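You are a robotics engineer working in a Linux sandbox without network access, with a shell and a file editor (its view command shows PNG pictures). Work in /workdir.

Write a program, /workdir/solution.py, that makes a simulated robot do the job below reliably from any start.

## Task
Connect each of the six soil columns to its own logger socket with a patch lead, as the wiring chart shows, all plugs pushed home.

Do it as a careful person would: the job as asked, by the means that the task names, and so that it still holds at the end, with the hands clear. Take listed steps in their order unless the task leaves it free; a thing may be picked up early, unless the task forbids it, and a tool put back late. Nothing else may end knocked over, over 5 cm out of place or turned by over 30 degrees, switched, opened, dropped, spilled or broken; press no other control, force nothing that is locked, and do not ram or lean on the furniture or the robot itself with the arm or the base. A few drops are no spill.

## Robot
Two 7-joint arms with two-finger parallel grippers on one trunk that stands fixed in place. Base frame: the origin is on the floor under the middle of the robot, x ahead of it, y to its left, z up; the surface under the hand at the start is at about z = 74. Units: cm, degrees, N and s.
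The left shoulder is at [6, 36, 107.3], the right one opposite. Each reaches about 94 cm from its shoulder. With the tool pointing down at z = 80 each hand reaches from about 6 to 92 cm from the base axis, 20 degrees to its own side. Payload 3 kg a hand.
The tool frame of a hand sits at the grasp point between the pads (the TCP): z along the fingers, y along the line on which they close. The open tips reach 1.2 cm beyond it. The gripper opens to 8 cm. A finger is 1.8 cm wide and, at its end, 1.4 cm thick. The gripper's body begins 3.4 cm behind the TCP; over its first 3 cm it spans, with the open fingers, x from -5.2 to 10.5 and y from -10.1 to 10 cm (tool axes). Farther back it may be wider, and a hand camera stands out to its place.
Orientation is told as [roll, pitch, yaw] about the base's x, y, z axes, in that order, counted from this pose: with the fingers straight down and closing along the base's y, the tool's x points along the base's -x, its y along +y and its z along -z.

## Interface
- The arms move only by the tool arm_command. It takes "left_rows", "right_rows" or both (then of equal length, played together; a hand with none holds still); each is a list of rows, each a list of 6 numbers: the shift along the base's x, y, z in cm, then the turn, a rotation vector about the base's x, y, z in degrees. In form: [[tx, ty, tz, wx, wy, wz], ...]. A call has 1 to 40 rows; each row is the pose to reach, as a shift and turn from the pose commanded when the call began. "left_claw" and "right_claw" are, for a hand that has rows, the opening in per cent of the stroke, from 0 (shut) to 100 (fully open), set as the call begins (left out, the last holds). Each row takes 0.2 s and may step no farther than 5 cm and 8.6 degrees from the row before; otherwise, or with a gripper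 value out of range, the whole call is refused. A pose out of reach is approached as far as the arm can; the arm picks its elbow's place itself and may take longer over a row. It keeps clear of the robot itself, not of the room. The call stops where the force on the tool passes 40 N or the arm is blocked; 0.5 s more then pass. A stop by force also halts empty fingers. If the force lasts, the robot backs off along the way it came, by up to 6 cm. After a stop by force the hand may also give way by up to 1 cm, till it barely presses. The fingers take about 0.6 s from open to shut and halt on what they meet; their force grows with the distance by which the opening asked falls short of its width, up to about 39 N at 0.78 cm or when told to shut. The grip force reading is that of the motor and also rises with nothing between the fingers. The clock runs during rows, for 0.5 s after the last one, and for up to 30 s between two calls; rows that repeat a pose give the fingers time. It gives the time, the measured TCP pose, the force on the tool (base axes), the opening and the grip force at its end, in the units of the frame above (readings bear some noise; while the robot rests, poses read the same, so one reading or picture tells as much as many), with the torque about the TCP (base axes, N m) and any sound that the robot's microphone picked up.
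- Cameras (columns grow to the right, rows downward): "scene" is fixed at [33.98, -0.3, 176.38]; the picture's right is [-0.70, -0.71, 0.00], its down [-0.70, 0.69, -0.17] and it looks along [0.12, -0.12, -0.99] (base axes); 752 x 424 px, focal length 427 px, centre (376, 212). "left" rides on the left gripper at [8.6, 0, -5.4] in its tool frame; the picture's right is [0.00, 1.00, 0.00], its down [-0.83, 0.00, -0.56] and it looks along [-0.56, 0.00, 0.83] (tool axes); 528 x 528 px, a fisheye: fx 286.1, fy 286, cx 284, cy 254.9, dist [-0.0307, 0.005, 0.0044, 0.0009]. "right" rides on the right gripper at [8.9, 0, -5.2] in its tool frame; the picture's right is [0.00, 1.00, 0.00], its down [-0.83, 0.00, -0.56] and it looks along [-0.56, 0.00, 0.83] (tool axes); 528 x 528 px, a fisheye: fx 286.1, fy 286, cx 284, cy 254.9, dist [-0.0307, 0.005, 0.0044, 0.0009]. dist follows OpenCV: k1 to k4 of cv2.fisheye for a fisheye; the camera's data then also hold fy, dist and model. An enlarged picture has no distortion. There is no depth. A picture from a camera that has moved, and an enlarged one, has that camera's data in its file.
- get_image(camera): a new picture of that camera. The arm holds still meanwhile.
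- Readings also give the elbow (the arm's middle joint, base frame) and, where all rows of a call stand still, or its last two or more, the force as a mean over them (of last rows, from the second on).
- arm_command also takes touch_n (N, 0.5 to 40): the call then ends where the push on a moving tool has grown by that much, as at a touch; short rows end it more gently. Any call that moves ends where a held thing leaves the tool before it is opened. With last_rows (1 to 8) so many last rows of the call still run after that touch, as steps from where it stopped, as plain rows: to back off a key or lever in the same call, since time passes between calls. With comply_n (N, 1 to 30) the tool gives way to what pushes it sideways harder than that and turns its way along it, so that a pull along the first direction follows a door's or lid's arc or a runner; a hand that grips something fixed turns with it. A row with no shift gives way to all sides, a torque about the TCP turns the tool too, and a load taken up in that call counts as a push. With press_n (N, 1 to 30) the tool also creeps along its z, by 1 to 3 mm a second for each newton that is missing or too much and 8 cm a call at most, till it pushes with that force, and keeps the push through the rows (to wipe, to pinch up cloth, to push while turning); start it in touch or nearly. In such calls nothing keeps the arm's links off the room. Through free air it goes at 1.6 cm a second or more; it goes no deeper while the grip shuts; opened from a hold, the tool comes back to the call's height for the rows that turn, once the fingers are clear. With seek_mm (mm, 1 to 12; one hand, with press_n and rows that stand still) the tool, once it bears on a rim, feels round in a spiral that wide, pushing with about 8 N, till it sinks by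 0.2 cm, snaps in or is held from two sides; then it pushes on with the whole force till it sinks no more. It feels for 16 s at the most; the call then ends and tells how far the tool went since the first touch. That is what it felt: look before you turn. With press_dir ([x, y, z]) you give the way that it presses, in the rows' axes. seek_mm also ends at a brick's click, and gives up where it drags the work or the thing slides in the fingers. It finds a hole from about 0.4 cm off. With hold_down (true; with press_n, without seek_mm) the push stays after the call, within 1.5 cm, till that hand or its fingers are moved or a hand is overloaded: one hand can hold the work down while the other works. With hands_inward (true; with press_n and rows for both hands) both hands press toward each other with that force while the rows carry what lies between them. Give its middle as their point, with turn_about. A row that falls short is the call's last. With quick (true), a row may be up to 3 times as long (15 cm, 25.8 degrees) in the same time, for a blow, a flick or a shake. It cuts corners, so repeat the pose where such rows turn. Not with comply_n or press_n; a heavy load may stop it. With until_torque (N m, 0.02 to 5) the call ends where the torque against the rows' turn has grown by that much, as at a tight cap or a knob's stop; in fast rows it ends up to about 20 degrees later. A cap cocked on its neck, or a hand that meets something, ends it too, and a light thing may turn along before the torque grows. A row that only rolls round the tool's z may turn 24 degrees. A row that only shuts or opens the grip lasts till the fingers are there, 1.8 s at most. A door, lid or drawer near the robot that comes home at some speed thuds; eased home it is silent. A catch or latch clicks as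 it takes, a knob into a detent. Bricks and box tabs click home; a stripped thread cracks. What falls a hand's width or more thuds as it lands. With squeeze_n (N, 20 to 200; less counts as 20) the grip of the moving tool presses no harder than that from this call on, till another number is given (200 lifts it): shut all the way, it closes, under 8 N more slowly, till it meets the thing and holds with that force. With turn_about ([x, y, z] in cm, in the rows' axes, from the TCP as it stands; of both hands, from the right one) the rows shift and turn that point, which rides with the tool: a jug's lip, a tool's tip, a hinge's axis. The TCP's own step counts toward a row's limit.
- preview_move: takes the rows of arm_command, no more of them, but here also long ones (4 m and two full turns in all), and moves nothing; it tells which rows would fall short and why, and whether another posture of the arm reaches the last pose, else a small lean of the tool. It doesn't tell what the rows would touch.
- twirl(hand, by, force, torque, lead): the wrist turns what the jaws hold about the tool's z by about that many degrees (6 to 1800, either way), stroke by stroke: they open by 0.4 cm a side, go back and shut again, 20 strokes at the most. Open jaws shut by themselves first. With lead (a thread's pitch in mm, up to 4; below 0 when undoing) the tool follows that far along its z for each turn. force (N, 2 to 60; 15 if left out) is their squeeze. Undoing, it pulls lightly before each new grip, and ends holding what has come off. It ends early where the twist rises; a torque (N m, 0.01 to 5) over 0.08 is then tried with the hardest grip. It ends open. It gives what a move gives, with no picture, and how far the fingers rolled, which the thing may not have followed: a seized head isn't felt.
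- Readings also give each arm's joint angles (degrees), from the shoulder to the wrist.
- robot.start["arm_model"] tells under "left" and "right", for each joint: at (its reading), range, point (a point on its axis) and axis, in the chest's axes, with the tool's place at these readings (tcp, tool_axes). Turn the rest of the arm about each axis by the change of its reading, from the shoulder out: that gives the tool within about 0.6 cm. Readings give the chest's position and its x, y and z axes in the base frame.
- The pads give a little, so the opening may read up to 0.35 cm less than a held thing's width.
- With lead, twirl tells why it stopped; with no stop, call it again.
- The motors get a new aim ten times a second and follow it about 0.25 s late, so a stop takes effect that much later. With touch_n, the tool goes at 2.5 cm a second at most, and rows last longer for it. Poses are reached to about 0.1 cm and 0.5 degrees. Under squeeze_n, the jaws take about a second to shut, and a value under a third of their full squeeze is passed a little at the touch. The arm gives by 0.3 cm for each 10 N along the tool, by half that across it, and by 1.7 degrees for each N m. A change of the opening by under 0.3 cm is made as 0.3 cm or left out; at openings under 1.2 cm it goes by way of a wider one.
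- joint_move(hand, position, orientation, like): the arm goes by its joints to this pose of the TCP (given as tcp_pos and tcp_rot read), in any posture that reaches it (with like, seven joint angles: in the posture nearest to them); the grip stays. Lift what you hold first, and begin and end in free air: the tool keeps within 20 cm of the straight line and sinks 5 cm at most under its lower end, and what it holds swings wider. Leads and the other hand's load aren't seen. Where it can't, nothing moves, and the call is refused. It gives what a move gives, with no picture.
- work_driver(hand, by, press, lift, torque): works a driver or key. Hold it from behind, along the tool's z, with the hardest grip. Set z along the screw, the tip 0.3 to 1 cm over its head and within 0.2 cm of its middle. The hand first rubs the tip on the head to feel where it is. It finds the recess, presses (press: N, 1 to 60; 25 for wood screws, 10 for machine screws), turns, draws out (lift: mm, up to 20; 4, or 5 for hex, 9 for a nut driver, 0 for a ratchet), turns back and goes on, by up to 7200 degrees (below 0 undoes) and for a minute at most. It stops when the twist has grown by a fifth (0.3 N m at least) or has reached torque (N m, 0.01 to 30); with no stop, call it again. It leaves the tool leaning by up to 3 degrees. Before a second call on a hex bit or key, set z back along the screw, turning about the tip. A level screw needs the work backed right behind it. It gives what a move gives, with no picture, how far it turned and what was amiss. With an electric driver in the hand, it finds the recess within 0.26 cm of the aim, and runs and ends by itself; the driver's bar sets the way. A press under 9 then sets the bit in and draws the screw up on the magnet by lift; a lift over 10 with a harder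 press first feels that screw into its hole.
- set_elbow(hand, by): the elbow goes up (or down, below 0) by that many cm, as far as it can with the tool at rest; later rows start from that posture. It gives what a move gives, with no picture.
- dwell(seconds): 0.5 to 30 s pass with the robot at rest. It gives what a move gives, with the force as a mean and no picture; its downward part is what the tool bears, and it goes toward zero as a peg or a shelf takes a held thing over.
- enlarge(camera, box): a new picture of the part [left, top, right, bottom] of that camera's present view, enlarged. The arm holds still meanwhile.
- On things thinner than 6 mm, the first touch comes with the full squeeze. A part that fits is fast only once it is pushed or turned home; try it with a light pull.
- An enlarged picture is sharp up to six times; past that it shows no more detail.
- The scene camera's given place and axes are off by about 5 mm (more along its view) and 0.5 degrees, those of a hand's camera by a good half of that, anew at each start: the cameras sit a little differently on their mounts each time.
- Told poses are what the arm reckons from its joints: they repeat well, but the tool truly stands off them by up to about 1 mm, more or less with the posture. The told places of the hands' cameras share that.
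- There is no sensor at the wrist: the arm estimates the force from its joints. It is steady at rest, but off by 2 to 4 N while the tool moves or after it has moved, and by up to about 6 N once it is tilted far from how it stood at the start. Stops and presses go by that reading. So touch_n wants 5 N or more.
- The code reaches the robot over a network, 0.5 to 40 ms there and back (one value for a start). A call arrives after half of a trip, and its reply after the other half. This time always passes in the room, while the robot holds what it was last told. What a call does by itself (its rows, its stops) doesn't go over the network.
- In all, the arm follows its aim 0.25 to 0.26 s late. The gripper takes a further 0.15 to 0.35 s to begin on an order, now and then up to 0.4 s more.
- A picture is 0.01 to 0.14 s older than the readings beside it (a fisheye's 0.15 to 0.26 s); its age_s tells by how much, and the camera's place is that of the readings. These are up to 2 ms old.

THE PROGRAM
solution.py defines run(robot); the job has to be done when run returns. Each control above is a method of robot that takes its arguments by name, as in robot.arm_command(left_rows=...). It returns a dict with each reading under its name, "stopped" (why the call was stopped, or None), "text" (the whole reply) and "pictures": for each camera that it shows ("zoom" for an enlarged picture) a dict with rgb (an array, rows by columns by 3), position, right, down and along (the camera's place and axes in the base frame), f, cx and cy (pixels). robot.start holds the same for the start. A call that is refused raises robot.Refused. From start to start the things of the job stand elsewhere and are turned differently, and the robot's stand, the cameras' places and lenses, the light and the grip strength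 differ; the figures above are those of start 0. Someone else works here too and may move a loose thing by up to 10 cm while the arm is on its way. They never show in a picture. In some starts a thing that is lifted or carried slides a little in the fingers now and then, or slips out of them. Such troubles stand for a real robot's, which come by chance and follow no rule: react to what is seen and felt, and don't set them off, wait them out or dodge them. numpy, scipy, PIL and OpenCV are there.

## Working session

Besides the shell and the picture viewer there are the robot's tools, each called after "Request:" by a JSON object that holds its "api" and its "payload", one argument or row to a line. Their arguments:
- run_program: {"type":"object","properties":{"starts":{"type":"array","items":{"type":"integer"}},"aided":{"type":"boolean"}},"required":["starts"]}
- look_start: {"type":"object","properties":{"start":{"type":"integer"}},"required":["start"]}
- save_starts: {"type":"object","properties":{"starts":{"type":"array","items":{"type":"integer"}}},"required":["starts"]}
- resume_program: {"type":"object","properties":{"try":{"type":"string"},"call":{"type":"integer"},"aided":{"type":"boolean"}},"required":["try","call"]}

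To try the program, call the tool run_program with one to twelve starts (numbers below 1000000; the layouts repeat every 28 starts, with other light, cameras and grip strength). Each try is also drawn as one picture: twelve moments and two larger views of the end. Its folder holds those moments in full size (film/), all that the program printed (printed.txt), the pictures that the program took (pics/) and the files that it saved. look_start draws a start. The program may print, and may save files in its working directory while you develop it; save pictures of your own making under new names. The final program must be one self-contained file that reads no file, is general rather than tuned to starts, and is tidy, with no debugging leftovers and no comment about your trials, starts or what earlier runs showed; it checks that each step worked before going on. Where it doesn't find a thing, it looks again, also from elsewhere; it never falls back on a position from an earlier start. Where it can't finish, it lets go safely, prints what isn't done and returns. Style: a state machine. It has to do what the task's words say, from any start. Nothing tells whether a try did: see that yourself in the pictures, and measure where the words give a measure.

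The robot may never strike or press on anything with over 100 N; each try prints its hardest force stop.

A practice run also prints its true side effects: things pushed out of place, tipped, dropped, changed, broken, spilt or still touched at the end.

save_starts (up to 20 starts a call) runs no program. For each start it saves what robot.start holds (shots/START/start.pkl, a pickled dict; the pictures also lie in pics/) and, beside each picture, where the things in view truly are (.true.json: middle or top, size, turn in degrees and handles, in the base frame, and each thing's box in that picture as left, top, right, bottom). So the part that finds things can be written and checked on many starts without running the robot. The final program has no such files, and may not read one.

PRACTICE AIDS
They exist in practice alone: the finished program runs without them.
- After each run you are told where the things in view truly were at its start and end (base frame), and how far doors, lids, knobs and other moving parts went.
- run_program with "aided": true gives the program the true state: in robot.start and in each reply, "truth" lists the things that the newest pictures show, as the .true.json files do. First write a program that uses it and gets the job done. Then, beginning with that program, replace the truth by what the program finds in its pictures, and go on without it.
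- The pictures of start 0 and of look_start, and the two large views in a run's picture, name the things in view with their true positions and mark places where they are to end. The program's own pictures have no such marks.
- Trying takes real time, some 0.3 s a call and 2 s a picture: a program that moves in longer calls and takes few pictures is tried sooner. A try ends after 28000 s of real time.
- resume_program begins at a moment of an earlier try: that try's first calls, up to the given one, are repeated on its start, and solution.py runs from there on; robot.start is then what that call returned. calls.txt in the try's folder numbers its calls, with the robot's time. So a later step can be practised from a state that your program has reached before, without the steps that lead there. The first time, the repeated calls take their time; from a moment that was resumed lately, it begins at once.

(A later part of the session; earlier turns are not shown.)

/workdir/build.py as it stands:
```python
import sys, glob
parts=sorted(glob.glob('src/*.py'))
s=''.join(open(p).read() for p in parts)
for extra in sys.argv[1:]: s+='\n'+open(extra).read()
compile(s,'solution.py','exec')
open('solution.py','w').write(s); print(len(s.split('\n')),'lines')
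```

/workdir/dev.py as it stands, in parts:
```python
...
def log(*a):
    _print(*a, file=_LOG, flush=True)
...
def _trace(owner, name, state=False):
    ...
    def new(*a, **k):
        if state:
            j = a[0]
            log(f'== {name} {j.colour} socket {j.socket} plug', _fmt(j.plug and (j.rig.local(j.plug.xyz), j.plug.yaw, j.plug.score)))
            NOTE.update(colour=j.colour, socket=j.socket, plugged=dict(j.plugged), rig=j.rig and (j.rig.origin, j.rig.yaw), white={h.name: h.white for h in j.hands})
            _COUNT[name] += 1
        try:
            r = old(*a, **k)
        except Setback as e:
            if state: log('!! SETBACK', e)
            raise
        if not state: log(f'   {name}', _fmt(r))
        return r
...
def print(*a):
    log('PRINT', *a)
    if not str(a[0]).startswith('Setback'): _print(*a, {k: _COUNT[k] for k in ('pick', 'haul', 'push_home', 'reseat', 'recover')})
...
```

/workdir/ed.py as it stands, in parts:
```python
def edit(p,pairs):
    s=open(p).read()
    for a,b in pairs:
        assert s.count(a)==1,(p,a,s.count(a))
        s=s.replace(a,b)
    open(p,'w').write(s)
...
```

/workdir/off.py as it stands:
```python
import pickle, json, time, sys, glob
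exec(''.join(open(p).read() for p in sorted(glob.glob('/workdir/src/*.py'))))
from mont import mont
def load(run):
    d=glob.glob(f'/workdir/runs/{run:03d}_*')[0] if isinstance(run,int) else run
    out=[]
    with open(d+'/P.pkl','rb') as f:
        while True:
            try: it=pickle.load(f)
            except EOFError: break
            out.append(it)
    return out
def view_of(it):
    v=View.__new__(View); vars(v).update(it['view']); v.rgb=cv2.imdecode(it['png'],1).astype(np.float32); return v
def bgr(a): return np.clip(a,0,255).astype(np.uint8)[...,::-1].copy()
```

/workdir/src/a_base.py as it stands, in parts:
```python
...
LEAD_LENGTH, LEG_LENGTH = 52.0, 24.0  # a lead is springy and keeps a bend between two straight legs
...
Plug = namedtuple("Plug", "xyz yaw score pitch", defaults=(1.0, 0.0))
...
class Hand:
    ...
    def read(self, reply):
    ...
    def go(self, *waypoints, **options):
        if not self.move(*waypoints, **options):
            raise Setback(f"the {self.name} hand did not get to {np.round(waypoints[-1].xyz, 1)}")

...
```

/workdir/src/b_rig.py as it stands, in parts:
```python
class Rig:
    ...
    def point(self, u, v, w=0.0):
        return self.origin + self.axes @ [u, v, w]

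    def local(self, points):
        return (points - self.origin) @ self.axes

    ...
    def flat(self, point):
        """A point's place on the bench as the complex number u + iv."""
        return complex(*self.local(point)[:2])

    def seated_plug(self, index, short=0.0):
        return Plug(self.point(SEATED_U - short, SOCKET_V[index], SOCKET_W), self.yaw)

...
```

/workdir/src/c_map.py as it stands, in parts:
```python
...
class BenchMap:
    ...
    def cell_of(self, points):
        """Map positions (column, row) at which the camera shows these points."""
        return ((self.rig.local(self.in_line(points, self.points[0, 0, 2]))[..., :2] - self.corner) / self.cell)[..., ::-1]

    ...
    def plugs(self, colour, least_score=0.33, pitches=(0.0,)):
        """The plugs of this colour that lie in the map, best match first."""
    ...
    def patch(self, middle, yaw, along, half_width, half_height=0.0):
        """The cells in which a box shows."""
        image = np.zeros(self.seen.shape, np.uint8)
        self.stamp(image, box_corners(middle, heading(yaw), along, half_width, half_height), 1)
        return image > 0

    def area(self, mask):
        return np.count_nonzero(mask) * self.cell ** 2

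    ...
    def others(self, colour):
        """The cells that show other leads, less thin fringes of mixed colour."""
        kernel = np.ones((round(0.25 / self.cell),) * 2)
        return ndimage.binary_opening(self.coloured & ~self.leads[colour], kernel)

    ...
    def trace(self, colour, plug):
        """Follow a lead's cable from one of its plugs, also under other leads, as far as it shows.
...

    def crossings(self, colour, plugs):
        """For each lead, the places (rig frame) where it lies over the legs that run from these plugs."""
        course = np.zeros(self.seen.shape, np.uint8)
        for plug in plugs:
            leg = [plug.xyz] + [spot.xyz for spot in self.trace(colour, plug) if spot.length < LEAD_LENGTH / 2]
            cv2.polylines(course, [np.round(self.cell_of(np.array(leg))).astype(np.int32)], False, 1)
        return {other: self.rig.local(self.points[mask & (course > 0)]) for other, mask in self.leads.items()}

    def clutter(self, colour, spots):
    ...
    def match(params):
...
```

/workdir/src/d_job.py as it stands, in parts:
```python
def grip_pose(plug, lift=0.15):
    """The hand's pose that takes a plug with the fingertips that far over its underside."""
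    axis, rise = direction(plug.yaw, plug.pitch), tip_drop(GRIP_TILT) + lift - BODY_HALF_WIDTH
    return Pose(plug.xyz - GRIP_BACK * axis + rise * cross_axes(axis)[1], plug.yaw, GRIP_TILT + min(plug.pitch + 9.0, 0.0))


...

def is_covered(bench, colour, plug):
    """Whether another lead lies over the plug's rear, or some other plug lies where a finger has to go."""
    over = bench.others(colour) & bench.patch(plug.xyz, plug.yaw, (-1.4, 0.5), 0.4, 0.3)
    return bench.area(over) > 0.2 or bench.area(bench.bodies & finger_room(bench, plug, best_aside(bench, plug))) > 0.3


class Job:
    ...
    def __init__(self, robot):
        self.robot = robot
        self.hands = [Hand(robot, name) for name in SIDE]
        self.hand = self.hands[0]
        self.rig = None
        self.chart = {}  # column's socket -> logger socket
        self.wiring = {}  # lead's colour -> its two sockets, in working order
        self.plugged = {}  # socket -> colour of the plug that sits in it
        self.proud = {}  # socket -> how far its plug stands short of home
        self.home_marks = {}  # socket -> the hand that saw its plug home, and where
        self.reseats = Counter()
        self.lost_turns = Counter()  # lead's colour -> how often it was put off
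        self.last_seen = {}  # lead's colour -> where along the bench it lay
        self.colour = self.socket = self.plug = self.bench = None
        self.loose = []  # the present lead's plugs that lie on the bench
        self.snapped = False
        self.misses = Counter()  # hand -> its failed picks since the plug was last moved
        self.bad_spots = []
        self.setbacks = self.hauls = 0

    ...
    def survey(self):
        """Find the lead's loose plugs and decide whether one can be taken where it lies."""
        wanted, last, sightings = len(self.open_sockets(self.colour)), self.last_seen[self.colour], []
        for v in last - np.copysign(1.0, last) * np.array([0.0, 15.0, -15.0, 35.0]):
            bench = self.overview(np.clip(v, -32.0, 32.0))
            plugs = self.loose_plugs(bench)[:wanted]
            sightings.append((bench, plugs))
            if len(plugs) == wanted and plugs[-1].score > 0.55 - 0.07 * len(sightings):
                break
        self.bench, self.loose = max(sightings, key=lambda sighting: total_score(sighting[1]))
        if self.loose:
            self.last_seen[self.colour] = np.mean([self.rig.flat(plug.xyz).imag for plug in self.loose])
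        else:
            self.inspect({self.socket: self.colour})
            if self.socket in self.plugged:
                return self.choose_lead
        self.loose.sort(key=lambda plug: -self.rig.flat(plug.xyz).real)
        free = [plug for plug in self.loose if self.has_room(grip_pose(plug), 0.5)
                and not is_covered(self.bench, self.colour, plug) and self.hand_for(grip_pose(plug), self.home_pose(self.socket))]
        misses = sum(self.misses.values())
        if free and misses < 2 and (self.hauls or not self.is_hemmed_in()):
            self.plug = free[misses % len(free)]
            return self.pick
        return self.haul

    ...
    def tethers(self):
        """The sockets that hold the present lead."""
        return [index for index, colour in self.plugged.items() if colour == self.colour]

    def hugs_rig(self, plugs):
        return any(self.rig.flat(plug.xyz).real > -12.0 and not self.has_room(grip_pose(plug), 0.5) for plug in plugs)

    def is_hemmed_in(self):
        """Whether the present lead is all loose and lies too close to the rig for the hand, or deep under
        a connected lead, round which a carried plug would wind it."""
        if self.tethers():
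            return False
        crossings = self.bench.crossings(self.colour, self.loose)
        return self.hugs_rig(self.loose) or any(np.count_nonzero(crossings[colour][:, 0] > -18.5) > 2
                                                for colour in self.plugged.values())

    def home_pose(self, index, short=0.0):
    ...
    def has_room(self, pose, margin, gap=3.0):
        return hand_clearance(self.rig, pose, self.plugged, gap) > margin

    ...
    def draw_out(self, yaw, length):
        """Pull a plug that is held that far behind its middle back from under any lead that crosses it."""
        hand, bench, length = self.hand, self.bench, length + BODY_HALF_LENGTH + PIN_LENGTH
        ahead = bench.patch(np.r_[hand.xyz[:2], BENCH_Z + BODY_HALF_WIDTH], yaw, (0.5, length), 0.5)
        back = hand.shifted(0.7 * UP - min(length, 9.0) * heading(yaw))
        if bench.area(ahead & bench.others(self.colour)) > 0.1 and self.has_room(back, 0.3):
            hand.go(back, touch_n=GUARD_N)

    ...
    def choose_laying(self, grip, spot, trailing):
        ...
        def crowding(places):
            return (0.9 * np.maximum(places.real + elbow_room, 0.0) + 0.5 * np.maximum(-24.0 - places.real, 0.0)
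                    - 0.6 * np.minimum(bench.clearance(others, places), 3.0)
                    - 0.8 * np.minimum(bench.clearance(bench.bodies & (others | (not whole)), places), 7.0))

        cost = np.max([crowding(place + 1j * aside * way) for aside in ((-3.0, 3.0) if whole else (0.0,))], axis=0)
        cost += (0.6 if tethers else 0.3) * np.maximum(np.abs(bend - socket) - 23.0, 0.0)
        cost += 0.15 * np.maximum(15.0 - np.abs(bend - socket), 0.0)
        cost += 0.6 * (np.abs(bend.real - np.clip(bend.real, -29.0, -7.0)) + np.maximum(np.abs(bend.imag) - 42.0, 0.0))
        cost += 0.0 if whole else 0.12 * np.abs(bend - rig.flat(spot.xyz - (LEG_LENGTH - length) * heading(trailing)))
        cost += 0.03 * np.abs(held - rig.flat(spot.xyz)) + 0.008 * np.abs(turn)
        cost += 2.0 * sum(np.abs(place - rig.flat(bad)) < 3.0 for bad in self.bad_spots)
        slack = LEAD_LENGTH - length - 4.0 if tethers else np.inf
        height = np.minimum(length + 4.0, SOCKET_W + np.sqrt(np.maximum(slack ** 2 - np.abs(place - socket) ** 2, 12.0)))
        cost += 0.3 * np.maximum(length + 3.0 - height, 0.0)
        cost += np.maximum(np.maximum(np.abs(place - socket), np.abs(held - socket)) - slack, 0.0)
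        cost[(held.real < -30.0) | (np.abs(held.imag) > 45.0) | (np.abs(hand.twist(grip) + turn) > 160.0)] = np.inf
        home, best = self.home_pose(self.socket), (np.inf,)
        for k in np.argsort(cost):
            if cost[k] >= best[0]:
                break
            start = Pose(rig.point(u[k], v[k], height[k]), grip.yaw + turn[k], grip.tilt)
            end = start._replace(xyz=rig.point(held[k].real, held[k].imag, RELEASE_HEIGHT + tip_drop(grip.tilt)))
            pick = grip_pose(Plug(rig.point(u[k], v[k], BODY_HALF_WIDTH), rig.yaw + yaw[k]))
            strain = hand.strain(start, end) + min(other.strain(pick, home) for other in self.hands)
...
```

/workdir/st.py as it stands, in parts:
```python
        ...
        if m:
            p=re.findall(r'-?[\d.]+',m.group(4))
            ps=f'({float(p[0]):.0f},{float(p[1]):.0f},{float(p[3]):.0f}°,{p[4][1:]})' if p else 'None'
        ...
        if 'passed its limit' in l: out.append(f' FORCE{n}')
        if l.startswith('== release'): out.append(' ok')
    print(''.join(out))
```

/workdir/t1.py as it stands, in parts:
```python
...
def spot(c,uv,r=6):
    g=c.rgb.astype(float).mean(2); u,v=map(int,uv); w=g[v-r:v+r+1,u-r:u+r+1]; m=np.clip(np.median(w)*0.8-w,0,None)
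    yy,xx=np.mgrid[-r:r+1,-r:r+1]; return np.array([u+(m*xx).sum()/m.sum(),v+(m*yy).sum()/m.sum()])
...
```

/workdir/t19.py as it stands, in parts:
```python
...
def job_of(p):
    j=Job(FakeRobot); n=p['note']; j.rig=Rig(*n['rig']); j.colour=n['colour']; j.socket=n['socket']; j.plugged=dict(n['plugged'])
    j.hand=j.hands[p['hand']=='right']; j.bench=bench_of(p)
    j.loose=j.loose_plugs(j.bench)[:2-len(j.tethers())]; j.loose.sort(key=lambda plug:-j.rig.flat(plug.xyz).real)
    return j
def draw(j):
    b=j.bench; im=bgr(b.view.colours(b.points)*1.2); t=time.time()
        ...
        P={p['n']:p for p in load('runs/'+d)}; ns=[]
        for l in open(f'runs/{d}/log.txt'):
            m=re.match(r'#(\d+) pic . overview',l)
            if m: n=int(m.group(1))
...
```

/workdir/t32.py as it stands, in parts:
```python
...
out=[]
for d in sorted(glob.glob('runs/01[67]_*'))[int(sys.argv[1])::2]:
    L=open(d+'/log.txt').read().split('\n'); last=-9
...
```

View /workdir/v/a.png

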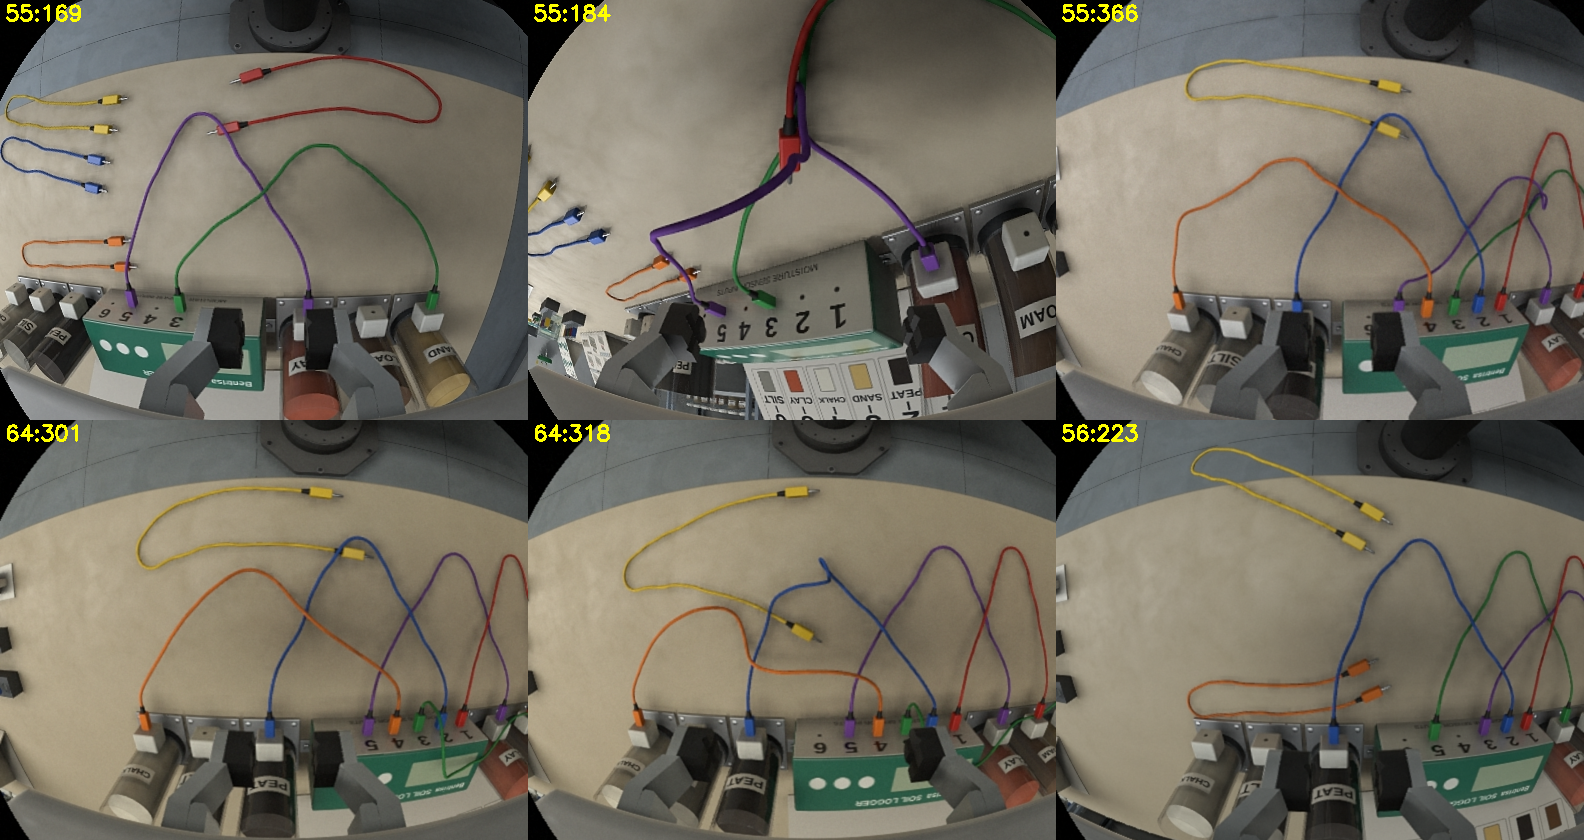

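```bash
cd /workdir && cat t15.py | head -20; cat > t35.py <<'E'
from t19 import *
runs=sorted(glob.glob('runs/01[67]_*'))[int(sys.argv[1])::2]
for d in runs:
    try: P={p['n']:p for p in load(d)}
    except Exception: continue
    L=open(d+'/log.txt').read().split('\n'); n=None; picks=[]
    for i,l in enumerate(L):
        m=re.match(r'#(\d+) pic . overview',l)
        if m: n=int(m.group(1))
        m=re.match(r'== pick (\w+) socket (\d+) plug (.*)',l)
        if m:
            q=[float(x) for x in re.findall(r'-?[\d.]+',m.group(3))]
            res='?'
            for l2 in L[i+1:]:
                if l2.startswith('!! SETBACK'): res=l2[11:70]; break
                if l2.startswith('== release'): res='ok'; break
            picks.append((n,q,res))
    for n,q,res in picks:
        j=job_of(P[n]); b=j.bench
        plug=Plug(j.rig.point(*q[:3]),q[3])
        if not j.loose or min(np.linalg.norm(p.xyz-plug.xyz) for p in j.loose)>1: continue
        cr=b.crossings(j.colour,[plug]); out=[]
        for c,pts in cr.items():
            if c==j.colour or len(pts)<2: continue
            dd=np.linalg.norm(pts[:,:2]-np.array(q[:2]),axis=1)
            out.append(f"{c[:2]}{'*' if c in j.plugged.values() else ''}{dd.min():.0f}")
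        nose=b.patch(plug.xyz,plug.yaw,(0.5,2.7),0.5)
        for c,mk in b.leads.items():
            if c!=j.colour and b.area(nose&mk&b.others(j.colour))>0.1: out.append(f"nose:{c[:2]}{'*' if c in j.plugged.values() else ''}")
        for t in j.tethers():
            sp=[s for s in b.trace(j.colour,j.rig.seated_plug(t)) if s.length<LEAD_LENGTH-10]
            if sp:
                dm=min(np.linalg.norm((s.xyz-plug.xyz)[:2]) for s in sp)
                if dm<4: out.append(f'own{dm:.1f}')
        if out or res!='ok': print(d[5:],n,j.colour[:2],len(j.tethers()),np.round(q[:2]),out,res,flush=True)
E
(python3 t35.py 0 > o1 2>&1 & python3 t35.py 1 > o2 2>&1; wait); cat o1 o2 | sort
```

```text
from off import *
def bench_of(p,cell=0.1):
    rig=Rig(*p['note']['rig']); v=view_of(p); white=bench_colour(v,rig); vv=rig.local(p['xyz'])[1]
    return BenchMap(v,rig,white,(-33.0,0.3),(max(vv-36,-52),min(vv+36,52)),cell)
def raw_plugs(b,colour):
    out=[]; old=BenchMap.match_plug
    def mp(self,*a):
        r=old(self,*a); out.append(r); return r
    BenchMap.match_plug=mp; b.plugs(colour); BenchMap.match_plug=old
    return out
if __name__=='__main__':
    P={p['n']:p for p in load('runs/014_start0')}
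    ims=[]
    for n in (126,147,149,151,168,170,172):
        b=bench_of(P[n]); print(n,[(np.round(b.rig.local(x.xyz)[:2],1).tolist(),round(x.yaw),round(x.score,2)) for x in raw_plugs(b,'blue')])
        im=bgr(b.view.colours(b.points)); m=im.copy(); m[b.leads['blue']]=(255,0,0); m[b.leads['orange']]=(0,128,255); m[b.dark]=0
        c=b.cell_of(b.rig.point(-16,-9,0.6)).astype(int); ims.append(np.vstack([x[c[1]-50:c[1]+50,c[0]-50:c[0]+50] for x in (im,m)]))
    mont(ims,7,'v/a.png',2.2)
    for run,n in (('runs/014_start0',26),('runs/014_start1',23),('runs/014_start1',26)):
        p={p['n']:p for p in load(run)}[n]; b=bench_of(p)
016_start42 100 pu 0 [-22.   9.] ['gr13', 'nose:gr'] the purple plug is no longer where it was seen
016_start42 111 pu 0 [-23.  13.] [] the fingers met something on the way down
016_start42 162 pu 1 [-20.   8.] ['gr18', 'nose:gr'] ok
016_start42 185 bl 0 [-15.  -5.] ['re7', 'or*6'] ok
016_start42 206 bl 1 [-19.  -6.] ['re20', 'or*20', 'own1.8'] ok
016_start42 251 gr 1 [-14.   3.] ['pu*16'] ok
016_start42 311 re 1 [-24.  18.] ['or*21', 'pu*3', 'nose:pu*'] ok
016_start43 103 or 1 [-16.  -3.] [] the fingers met something on the way down
016_start43 113 or 1 [-16.  -3.] [] the fingers met something on the way down
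016_start43 137 or 1 [-24.  -6.] ['nose:bl'] ok
016_start43 209 pu 1 [-24.  25.] [] the fingers met something on the way down
016_start43 242 gr 0 [-14.  14.] ['pu*11', 'nose:pu*'] ok
016_start43 264 gr 1 [-17.  15.] ['re23', 'or*23', 'pu*9'] ok
016_start43 287 ye 0 [-17. -15.] ['or*9', 'nose:or*'] the right hand did not get to [ 54.9 -35.8  76.6]
016_start43 299 ye 0 [-23. -14.] ['or*1'] ok
016_start43 322 ye 1 [-17. -19.] ['or*5'] ok
016_start43 387 re 0 [-22.   9.] ['or*7', 'gr*8'] the red plug is no longer where it was seen
016_start43 417 re 1 [-22.   9.] ['gr*8'] the red plug is no longer where it was seen
016_start43 426 re 1 [-22.   9.] ['or*8', 'gr*8'] the red plug is no longer where it was seen
016_start43 66 or 1 [-21. -11.] [] the fingers closed to 1.41 cm, not on the orange plug alone
016_start43 77 or 1 [-21. -11.] [] the fingers closed to 1.44 cm, not on the orange plug alone
016_start44 178 bl 0 [-16.  -5.] ['re18', 'or*14', 'ye14'] ok
016_start44 199 bl 1 [-20.  -3.] ['ye13'] ok
016_start44 221 gr 0 [-12.  14.] ['pu*11', 'nose:pu*'] ok
016_start44 244 gr 1 [-16.  14.] ['pu*6'] ok
016_start44 335 ye 1 [-27.  -2.] ['bl*20'] ok
016_start44 91 or 1 [-24. -15.] ['nose:ye'] ok
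016_start45 162 bl 0 [-16. -11.] ['or*3'] ok
016_start45 208 gr 0 [-17.   2.] ['pu*15'] ok
016_start45 273 re 1 [-26.   8.] ['or*21'] ok
016_start45 373 ye 1 [-20. -14.] ['or*12', 'nose:or*'] ok
016_start46 102 pu 0 [-17.  20.] ['nose:gr'] ok
016_start46 125 pu 1 [-23.  25.] ['nose:re'] ok
016_start46 147 gr 0 [-21.  11.] ['pu*2'] ok
016_start46 168 gr 1 [-17.  11.] ['pu*10', 'nose:pu*'] ok
016_start46 192 ye 0 [-17. -14.] ['or*4', 'bl14'] ok
016_start46 251 bl 0 [-19.  -4.] ['or*13', 'ye*15'] ok
016_start46 294 re 0 [-24.   4.] ['pu*9'] ok
016_start46 42 or 0 [ -9. -15.] ['ye6'] ok
016_start46 63 or 1 [-24. -17.] ['ye15'] ok
016_start47 121 pu 1 [-14.  19.] ['gr14'] ok
016_start47 143 gr 0 [-15.   7.] ['pu*10'] ok
016_start47 189 ye 0 [-17. -18.] ['or*5', 'bl5'] ok
016_start47 211 ye 1 [-21. -19.] ['or*5'] ok
016_start47 240 bl 0 [-18.  -6.] ['or*4', 'ye*8'] ok
016_start47 261 bl 1 [-14.  -8.] ['or*9', 'ye*8'] ok
016_start48 192 pu 1 [-25.  17.] [] the purple plug has turned in the fingers
016_start48 255 bl 0 [-17.  -6.] ['re23', 'or*23'] the blue plug has turned in the fingers
016_start48 272 bl 0 [-22. -12.] ['or*3'] ok
016_start48 315 gr 0 [-16.   3.] ['pu*9'] ok
016_start48 337 gr 1 [-19.   2.] ['pu*13'] ok
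016_start48 42 or 0 [-17. -18.] ['nose:bl'] the fingers met something on the way down
016_start48 58 or 0 [-17. -18.] ['nose:bl'] ok
016_start49 178 gr 0 [-14.  17.] ['pu*5'] ok
016_start49 200 gr 1 [-18.  20.] ['pu*4'] ok
016_start49 237 or 0 [-19. -16.] ['bl*0'] the fingers met something on the way down
016_start49 285 or 1 [-19. -17.] ['nose:bl*', 'nose:pu*'] the right hand did not get to [69.5  1.  83.5]
016_start49 302 or 1 [-17. -11.] ['bl*4'] ok
016_start49 32 bl 0 [-15. -16.] ['or12', 'nose:or'] the fingers met something on the way down
016_start49 325 re 0 [-24.  13.] ['or*19'] ok
016_start49 346 re 1 [-28.  14.] ['or*10'] ok
016_start49 42 bl 0 [-19. -18.] ['or2'] ok
016_start49 83 bl 1 [-20. -18.] ['or16'] ok
016_start50 129 bl 0 [-16. -12.] ['or*4'] ok
016_start50 192 bl 1 [-14. -16.] ['pu*13'] the blue plug is no longer where it was seen
016_start50 199 bl 1 [-14. -15.] ['pu*13'] the blue plug is no longer where it was seen
016_start50 220 bl 1 [-14. -13.] ['own0.1'] the blue plug is no longer where it was seen
016_start50 227 gr 0 [-17.   3.] ['pu*11'] ok
016_start50 250 gr 1 [-20.  16.] ['pu*4'] ok
016_start50 28 or 0 [-12.  -2.] ['re16', 'bl17', 'pu17'] ok
016_start50 49 or 1 [-16.  -2.] ['re18', 'bl18', 'pu18'] ok
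016_start50 500 bl 1 [-15. -20.] ['own0.1'] the blue plug is no longer where it was seen
016_start50 509 bl 1 [-15. -20.] ['own0.1'] the blue plug is no longer where it was seen
016_start51 108 pu 0 [-19.  18.] ['nose:gr'] ok
016_start51 146 pu 1 [-15.  24.] ['nose:gr'] the purple plug has turned in the fingers
016_start51 179 pu 1 [-12.  14.] [] the fingers met something on the way down
016_start51 230 bl 0 [-17.   1.] ['or*15'] ok
016_start51 251 bl 1 [-21.   0.] ['re25', 'or*25'] ok
016_start51 272 re 0 [-23.   8.] ['or*6', 'gr6', 'pu*7'] ok
016_start51 325 gr 0 [-12.   9.] ['re*14', 'or*13', 'pu*4', 'nose:re*', 'nose:pu*'] another lead has come up with the green plug
016_start51 361 gr 1 [-12.  12.] ['re*9', 'pu*4'] ok
016_start51 386 ye 0 [-22. -13.] ['or*4'] ok
016_start51 41 or 0 [-15. -20.] ['nose:bl'] ok
016_start52 159 bl 0 [-17. -11.] ['re22', 'or*9'] ok
016_start52 225 gr 0 [-19.  12.] ['pu*3'] ok
016_start53 187 pu 0 [-16. -11.] ['nose:re', 'nose:or*'] the fingers met something on the way down
016_start53 225 pu 1 [-16. -11.] ['nose:or*'] ok
016_start53 247 bl 0 [-14. -14.] ['or*11'] ok
016_start53 295 gr 0 [-12.  17.] ['re4', 'or*4', 'pu*6', 'nose:re'] the green plug has turned in the fingers
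016_start53 336 gr 1 [-12.  35.] ['re7', 'or*7', 'pu*2', 'nose:re', 'own2.1'] the left hand did not get to [55.5 29.4 76.6]
016_start53 609 ye 0 [-18. -20.] ['or*4', 'bl*2'] ok
017_start54 209 pu 1 [-24.  23.] ['nose:re'] ok
017_start54 258 re 1 [-29.  14.] ['or*13'] ok
017_start55 100 gr 0 [-18.   5.] ['pu*7'] the fingers met something on the way down
017_start55 169 re 0 [-22.   9.] ['nose:pu*'] the left hand did not get to [59.5  9.4 83.5]
017_start55 366 ye 0 [-22.  -7.] ['bl*2'] the right hand did not get to [ 59.5 -43.6  83.5]
017_start55 404 ye 1 [-17. -10.] ['bl*5'] ok
017_start55 88 gr 0 [-18.   5.] ['pu*8'] the fingers met something on the way down
017_start56 135 re 0 [-24.   3.] ['or5', 'gr*3'] ok
017_start56 237 or 0 [-20.   2.] [] the orange plug has turned in the fingers
017_start56 258 or 0 [-21.  -4.] ['ye22'] ok
017_start56 281 or 1 [ -9. -38.] ['own2.8'] the orange plug has turned in the fingers
017_start56 316 or 1 [-17.  -8.] [] the orange plug has turned in the fingers
017_start57 277 re 0 [-22.   8.] ['gr*1'] ok
017_start59 253 bl 0 [-16.   3.] ['or*2'] ok
017_start60 196 ye 1 [-23.  -6.] ['nose:or*'] ok
017_start60 221 gr 0 [-17.   2.] ['nose:or*'] ok
017_start60 245 gr 1 [-20.   8.] [] the green plug has turned in the fingers
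017_start60 301 pu 0 [-19.   5.] ['nose:gr*'] ok
017_start60 325 pu 1 [-16.   3.] ['nose:gr*'] ok
017_start60 350 re 0 [-21.  12.] ['nose:gr*'] the red plug has turned in the fingers
017_start60 369 re 0 [-12.  26.] ['nose:pu*'] ok
017_start60 406 re 1 [-22.   0.] [] the red plug has turned in the fingers
017_start60 424 re 1 [-13.  10.] ['nose:pu*'] ok
017_start62 255 re 1 [-29.  10.] ['or*16', 'ye*16', 'gr16'] ok
017_start62 290 gr 0 [-20.  11.] ['or*9'] ok
017_start63 101 bl 0 [-15.  -3.] ['nose:or*'] ok
017_start63 123 bl 1 [-21.  -4.] ['pu11'] ok
017_start63 145 ye 0 [-21. -10.] ['or*1'] ok
017_start63 41 or 0 [-15. -11.] ['nose:bl'] ok
017_start64 128 gr 1 [-5. 35.] ['own0.4'] ok
017_start64 301 ye 0 [-22.  -8.] ['bl*2'] the right hand did not get to [ 69.5 -23.5  83.5]
017_start64 343 ye 1 [-13. -12.] ['or*10', 'bl*4'] ok
017_start64 88 gr 0 [-15.  15.] ['nose:pu*'] the green plug has turned in the fingers
017_start65 228 bl 1 [-18. -12.] ['or8'] ok
```

```bash
cd /workdir && cat ed.py; python3 - <<'E'
from ed import edit
edit('src/c_map.py',[
('''    def crossings(self, colour, plugs):
        """For each lead, the places (rig frame) where it lies over the legs that run from these plugs."""
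        course = np.zeros(self.seen.shape, np.uint8)
        for plug in plugs:
            leg = [plug.xyz] + [spot.xyz for spot in self.trace(colour, plug) if spot.length < LEAD_LENGTH / 2]
            cv2.polylines(course, [np.round(self.cell_of(np.array(leg))).astype(np.int32)], False, 1)
        return {other: self.rig.local(self.points[mask & (course > 0)]) for other, mask in self.leads.items()}
''','''    def course(self, colour, plugs, length, thickness=1):
        """The cells along which a lead runs for that length from these plugs."""
        image = np.zeros(self.seen.shape, np.uint8)
        for plug in plugs:
            line = [plug.xyz] + [spot.xyz for spot in self.trace(colour, plug) if spot.length < length]
            cv2.polylines(image, [np.round(self.cell_of(np.array(line))).astype(np.int32)], False, 1, thickness)
        return image > 0

    def crossings(self, colour, plugs):
        """For each lead, the places (rig frame) where it lies over the legs that run from these plugs."""
        legs = self.course(colour, plugs, LEAD_LENGTH / 2)
        return {other: self.rig.local(self.points[mask & legs]) for other, mask in self.leads.items()}
''')])
edit('src/d_job.py',[
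('''def is_covered(bench, colour, plug):
    """Whether another lead lies over the plug's rear, or some other plug lies where a finger has to go."""
    over = bench.others(colour) & bench.patch(plug.xyz, plug.yaw, (-1.4, 0.5), 0.4, 0.3)
''','''def is_covered(bench, strands, plug):
    """Whether one of these strands lies over the plug's rear, or some other plug lies where a finger has to go."""
    over = strands & bench.patch(plug.xyz, plug.yaw, (-2.4, 0.5), 0.4, 0.3)
'''),
('''        self.loose = []  # the present lead's plugs that lie on the bench
''','''        self.loose = []  # the present lead's plugs that lie on the bench
        self.strands = None  # the cells of the map that show cables which may lie over them
'''),
('''        self.loose.sort(key=lambda plug: -self.rig.flat(plug.xyz).real)
        free = [plug for plug in self.loose if self.has_room(grip_pose(plug), 0.5)
                and not is_covered(self.bench, self.colour, plug) and''','''        self.loose.sort(key=lambda plug: -self.rig.flat(plug.xyz).real)
        seated = [self.rig.seated_plug(index) for index in self.tethers()]
        self.strands = self.bench.others(self.colour) | self.bench.course(self.colour, seated, 0.7 * LEAD_LENGTH, 3)
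        free = [plug for plug in self.loose if self.has_room(grip_pose(plug), 0.5)
                and not is_covered(self.bench, self.strands, plug) and'''),
('''        """Whether the present lead is all loose and lies too close to the rig for the hand, or deep under
        a connected lead, round which a carried plug would wind it."""
        if self.tethers():
            return False
        crossings = self.bench.crossings(self.colour, self.loose)
        return self.hugs_rig(self.loose) or any(np.count_nonzero(crossings[colour][:, 0] > -18.5) > 2
                                                for colour in self.plugged.values())
''','''        """Whether the present lead is all loose and lies too close to the rig for the hand, or so far under
        a connected lead that a carried plug would wind it round that one."""
        if self.tethers() or not self.loose:
            return False
        bench, crossings = self.bench, self.bench.crossings(self.colour, self.loose)
        on_plugs = self.strands & np.any([bench.patch(plug.xyz, plug.yaw, (-2.4, 2.2), 0.4) for plug in self.loose], axis=0)
        return self.hugs_rig(self.loose) or any(
            np.count_nonzero(crossings[colour][:, 0] > -18.5) > 2 or bench.area(on_plugs & bench.leads[colour]) > 0.15
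            for colour in self.plugged.values())
'''),
('''        """Pull a plug that is held that far behind its middle back from under any lead that crosses it."""''',
 '''        """Pull a plug that is held that far behind its middle back from under any cable that crosses it."""'''),
('bench.area(ahead & bench.others(self.colour)) > 0.1','bench.area(ahead & self.strands) > 0.1'),
('''np.clip(bend.real, -29.0, -7.0)) + np.maximum(np.abs(bend.imag) - 42.0, 0.0))''',
 '''np.clip(bend.real, -29.0, -7.0)) + np.abs(bend.imag - np.clip(bend.imag, -46.0, 42.0)))'''),
('''(np.abs(held.imag) > 45.0)''','''(np.abs(held.imag + 1.5) > 46.5)'''),
])
s=open('t19.py').read()
s=s.replace("    return j\n","    j.strands=j.bench.others(j.colour)|j.bench.course(j.colour,[j.rig.seated_plug(i) for i in j.tethers()],0.7*LEAD_LENGTH,3)\n    return j\n",1)
open('t19.py','w').write(s)
E
cat > t36.py <<'E'
from t19 import *
runs=sorted(glob.glob('runs/01[7]_*'))[int(sys.argv[1])::2]
for d in runs:
    try: P={p['n']:p for p in load(d)}
    except Exception: continue
    L=open(d+'/log.txt').read().split('\n'); n=None; picks=[]
    for i,l in enumerate(L):
        m=re.match(r'#(\d+) pic . overview',l)
        if m: n=int(m.group(1))
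        m=re.match(r'== pick (\w+) socket (\d+) plug (.*)',l)
        if m:
            q=[float(x) for x in re.findall(r'-?[\d.]+',m.group(3))]
            res='?'
            for l2 in L[i+1:]:
                if l2.startswith('!! SETBACK'): res=l2[11:70]; break
                if l2.startswith('== release'): res='ok'; break
            picks.append((n,q,res))
    for n,q,res in picks:
        j=job_of(P[n]); b=j.bench
        plug=Plug(j.rig.point(*q[:3]),q[3])
        if not j.loose or min(np.linalg.norm(p.xyz-plug.xyz) for p in j.loose)>1: continue
        c,h=is_covered(b,j.strands,plug),j.is_hemmed_in()
        if c or h: print(d[5:],n,j.colour[:2],len(j.tethers()),np.round(q[:2]),'cov' if c else '','hem' if h else '',res,flush=True)
E
(python3 t36.py 0 > o1 2>&1 & python3 t36.py 1 > o2 2>&1; wait); cat o1 o2 | sort; python3 t19.py 2 017_start56 017_start55 017_start64 017_start60 017_start62
```

```text
def edit(p,pairs):
    s=open(p).read()
    for a,b in pairs:
        assert s.count(a)==1,(p,a,s.count(a))
        s=s.replace(a,b)
    open(p,'w').write(s)
def between(p,a,b):
    s=open(p).read(); i=s.index(a); return s[i:s.index(b,i)]
017_start55 100 gr 0 [-18.   5.]  hem the fingers met something on the way down
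017_start55 169 re 0 [-22.   9.]  hem the left hand did not get to [59.5  9.4 83.5]
017_start55 306 or 0 [-24.   0.]  hem ok
017_start55 366 ye 0 [-22.  -7.] cov hem the right hand did not get to [ 59.5 -43.6  83.5]
017_start55 88 gr 0 [-18.   5.]  hem the fingers met something on the way down
017_start56 135 re 0 [-24.   3.] cov hem ok
017_start57 277 re 0 [-22.   8.] cov hem ok
017_start58 136 ye 0 [-28.  -4.]  hem ok
017_start58 215 pu 0 [-23.   4.]  hem ok
017_start59 253 bl 0 [-16.   3.] cov hem ok
017_start60 174 ye 0 [-15.  -8.]  hem ok
017_start60 301 pu 0 [-19.   5.]  hem ok
017_start60 369 re 0 [-12.  26.]  hem ok
017_start63 101 bl 0 [-15.  -3.]  hem ok
017_start63 145 ye 0 [-21. -10.] cov hem ok
017_start63 205 pu 0 [-26.  -3.]  hem ok
017_start64 128 gr 1 [-5. 35.] cov  ok
017_start64 301 ye 0 [-22.  -8.] cov hem the right hand did not get to [ 69.5 -23.5  83.5]
017_start64 88 gr 0 [-15.  15.]  hem the green plug has turned in the fingers
017_start65 206 bl 0 [-14. -11.] cov  ok
```

View /workdir/v/a.png

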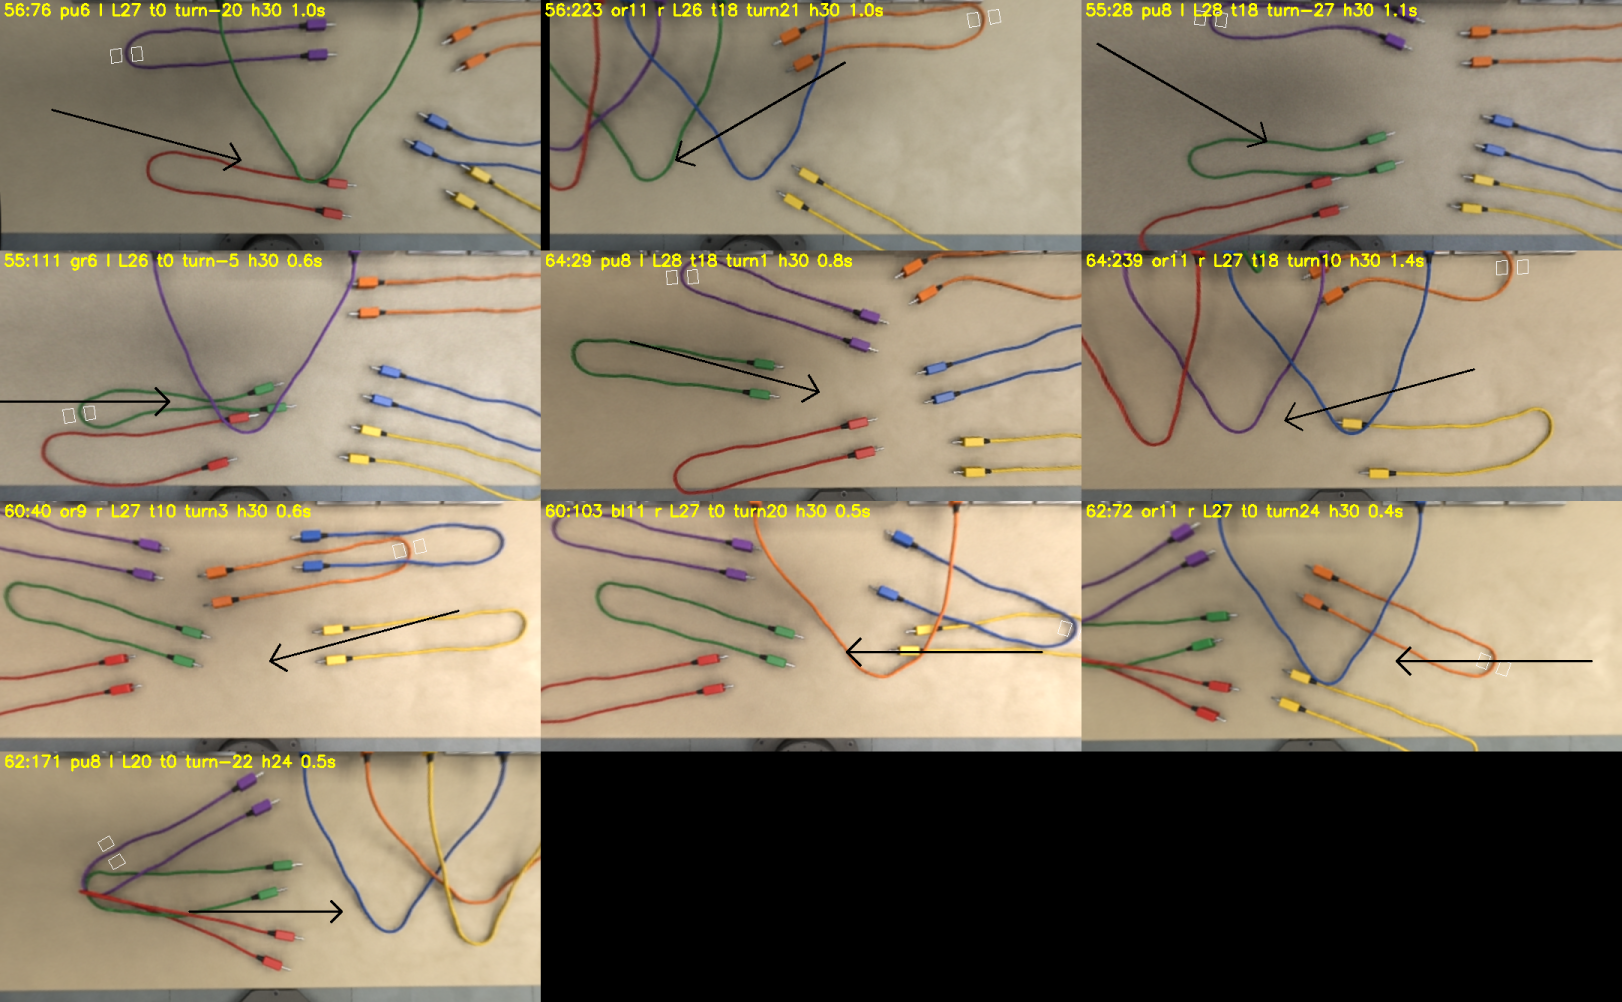

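```bash
cd /workdir && python3 build.py dev.py && cp -r src src_run018
```

```text
1510 lines
```

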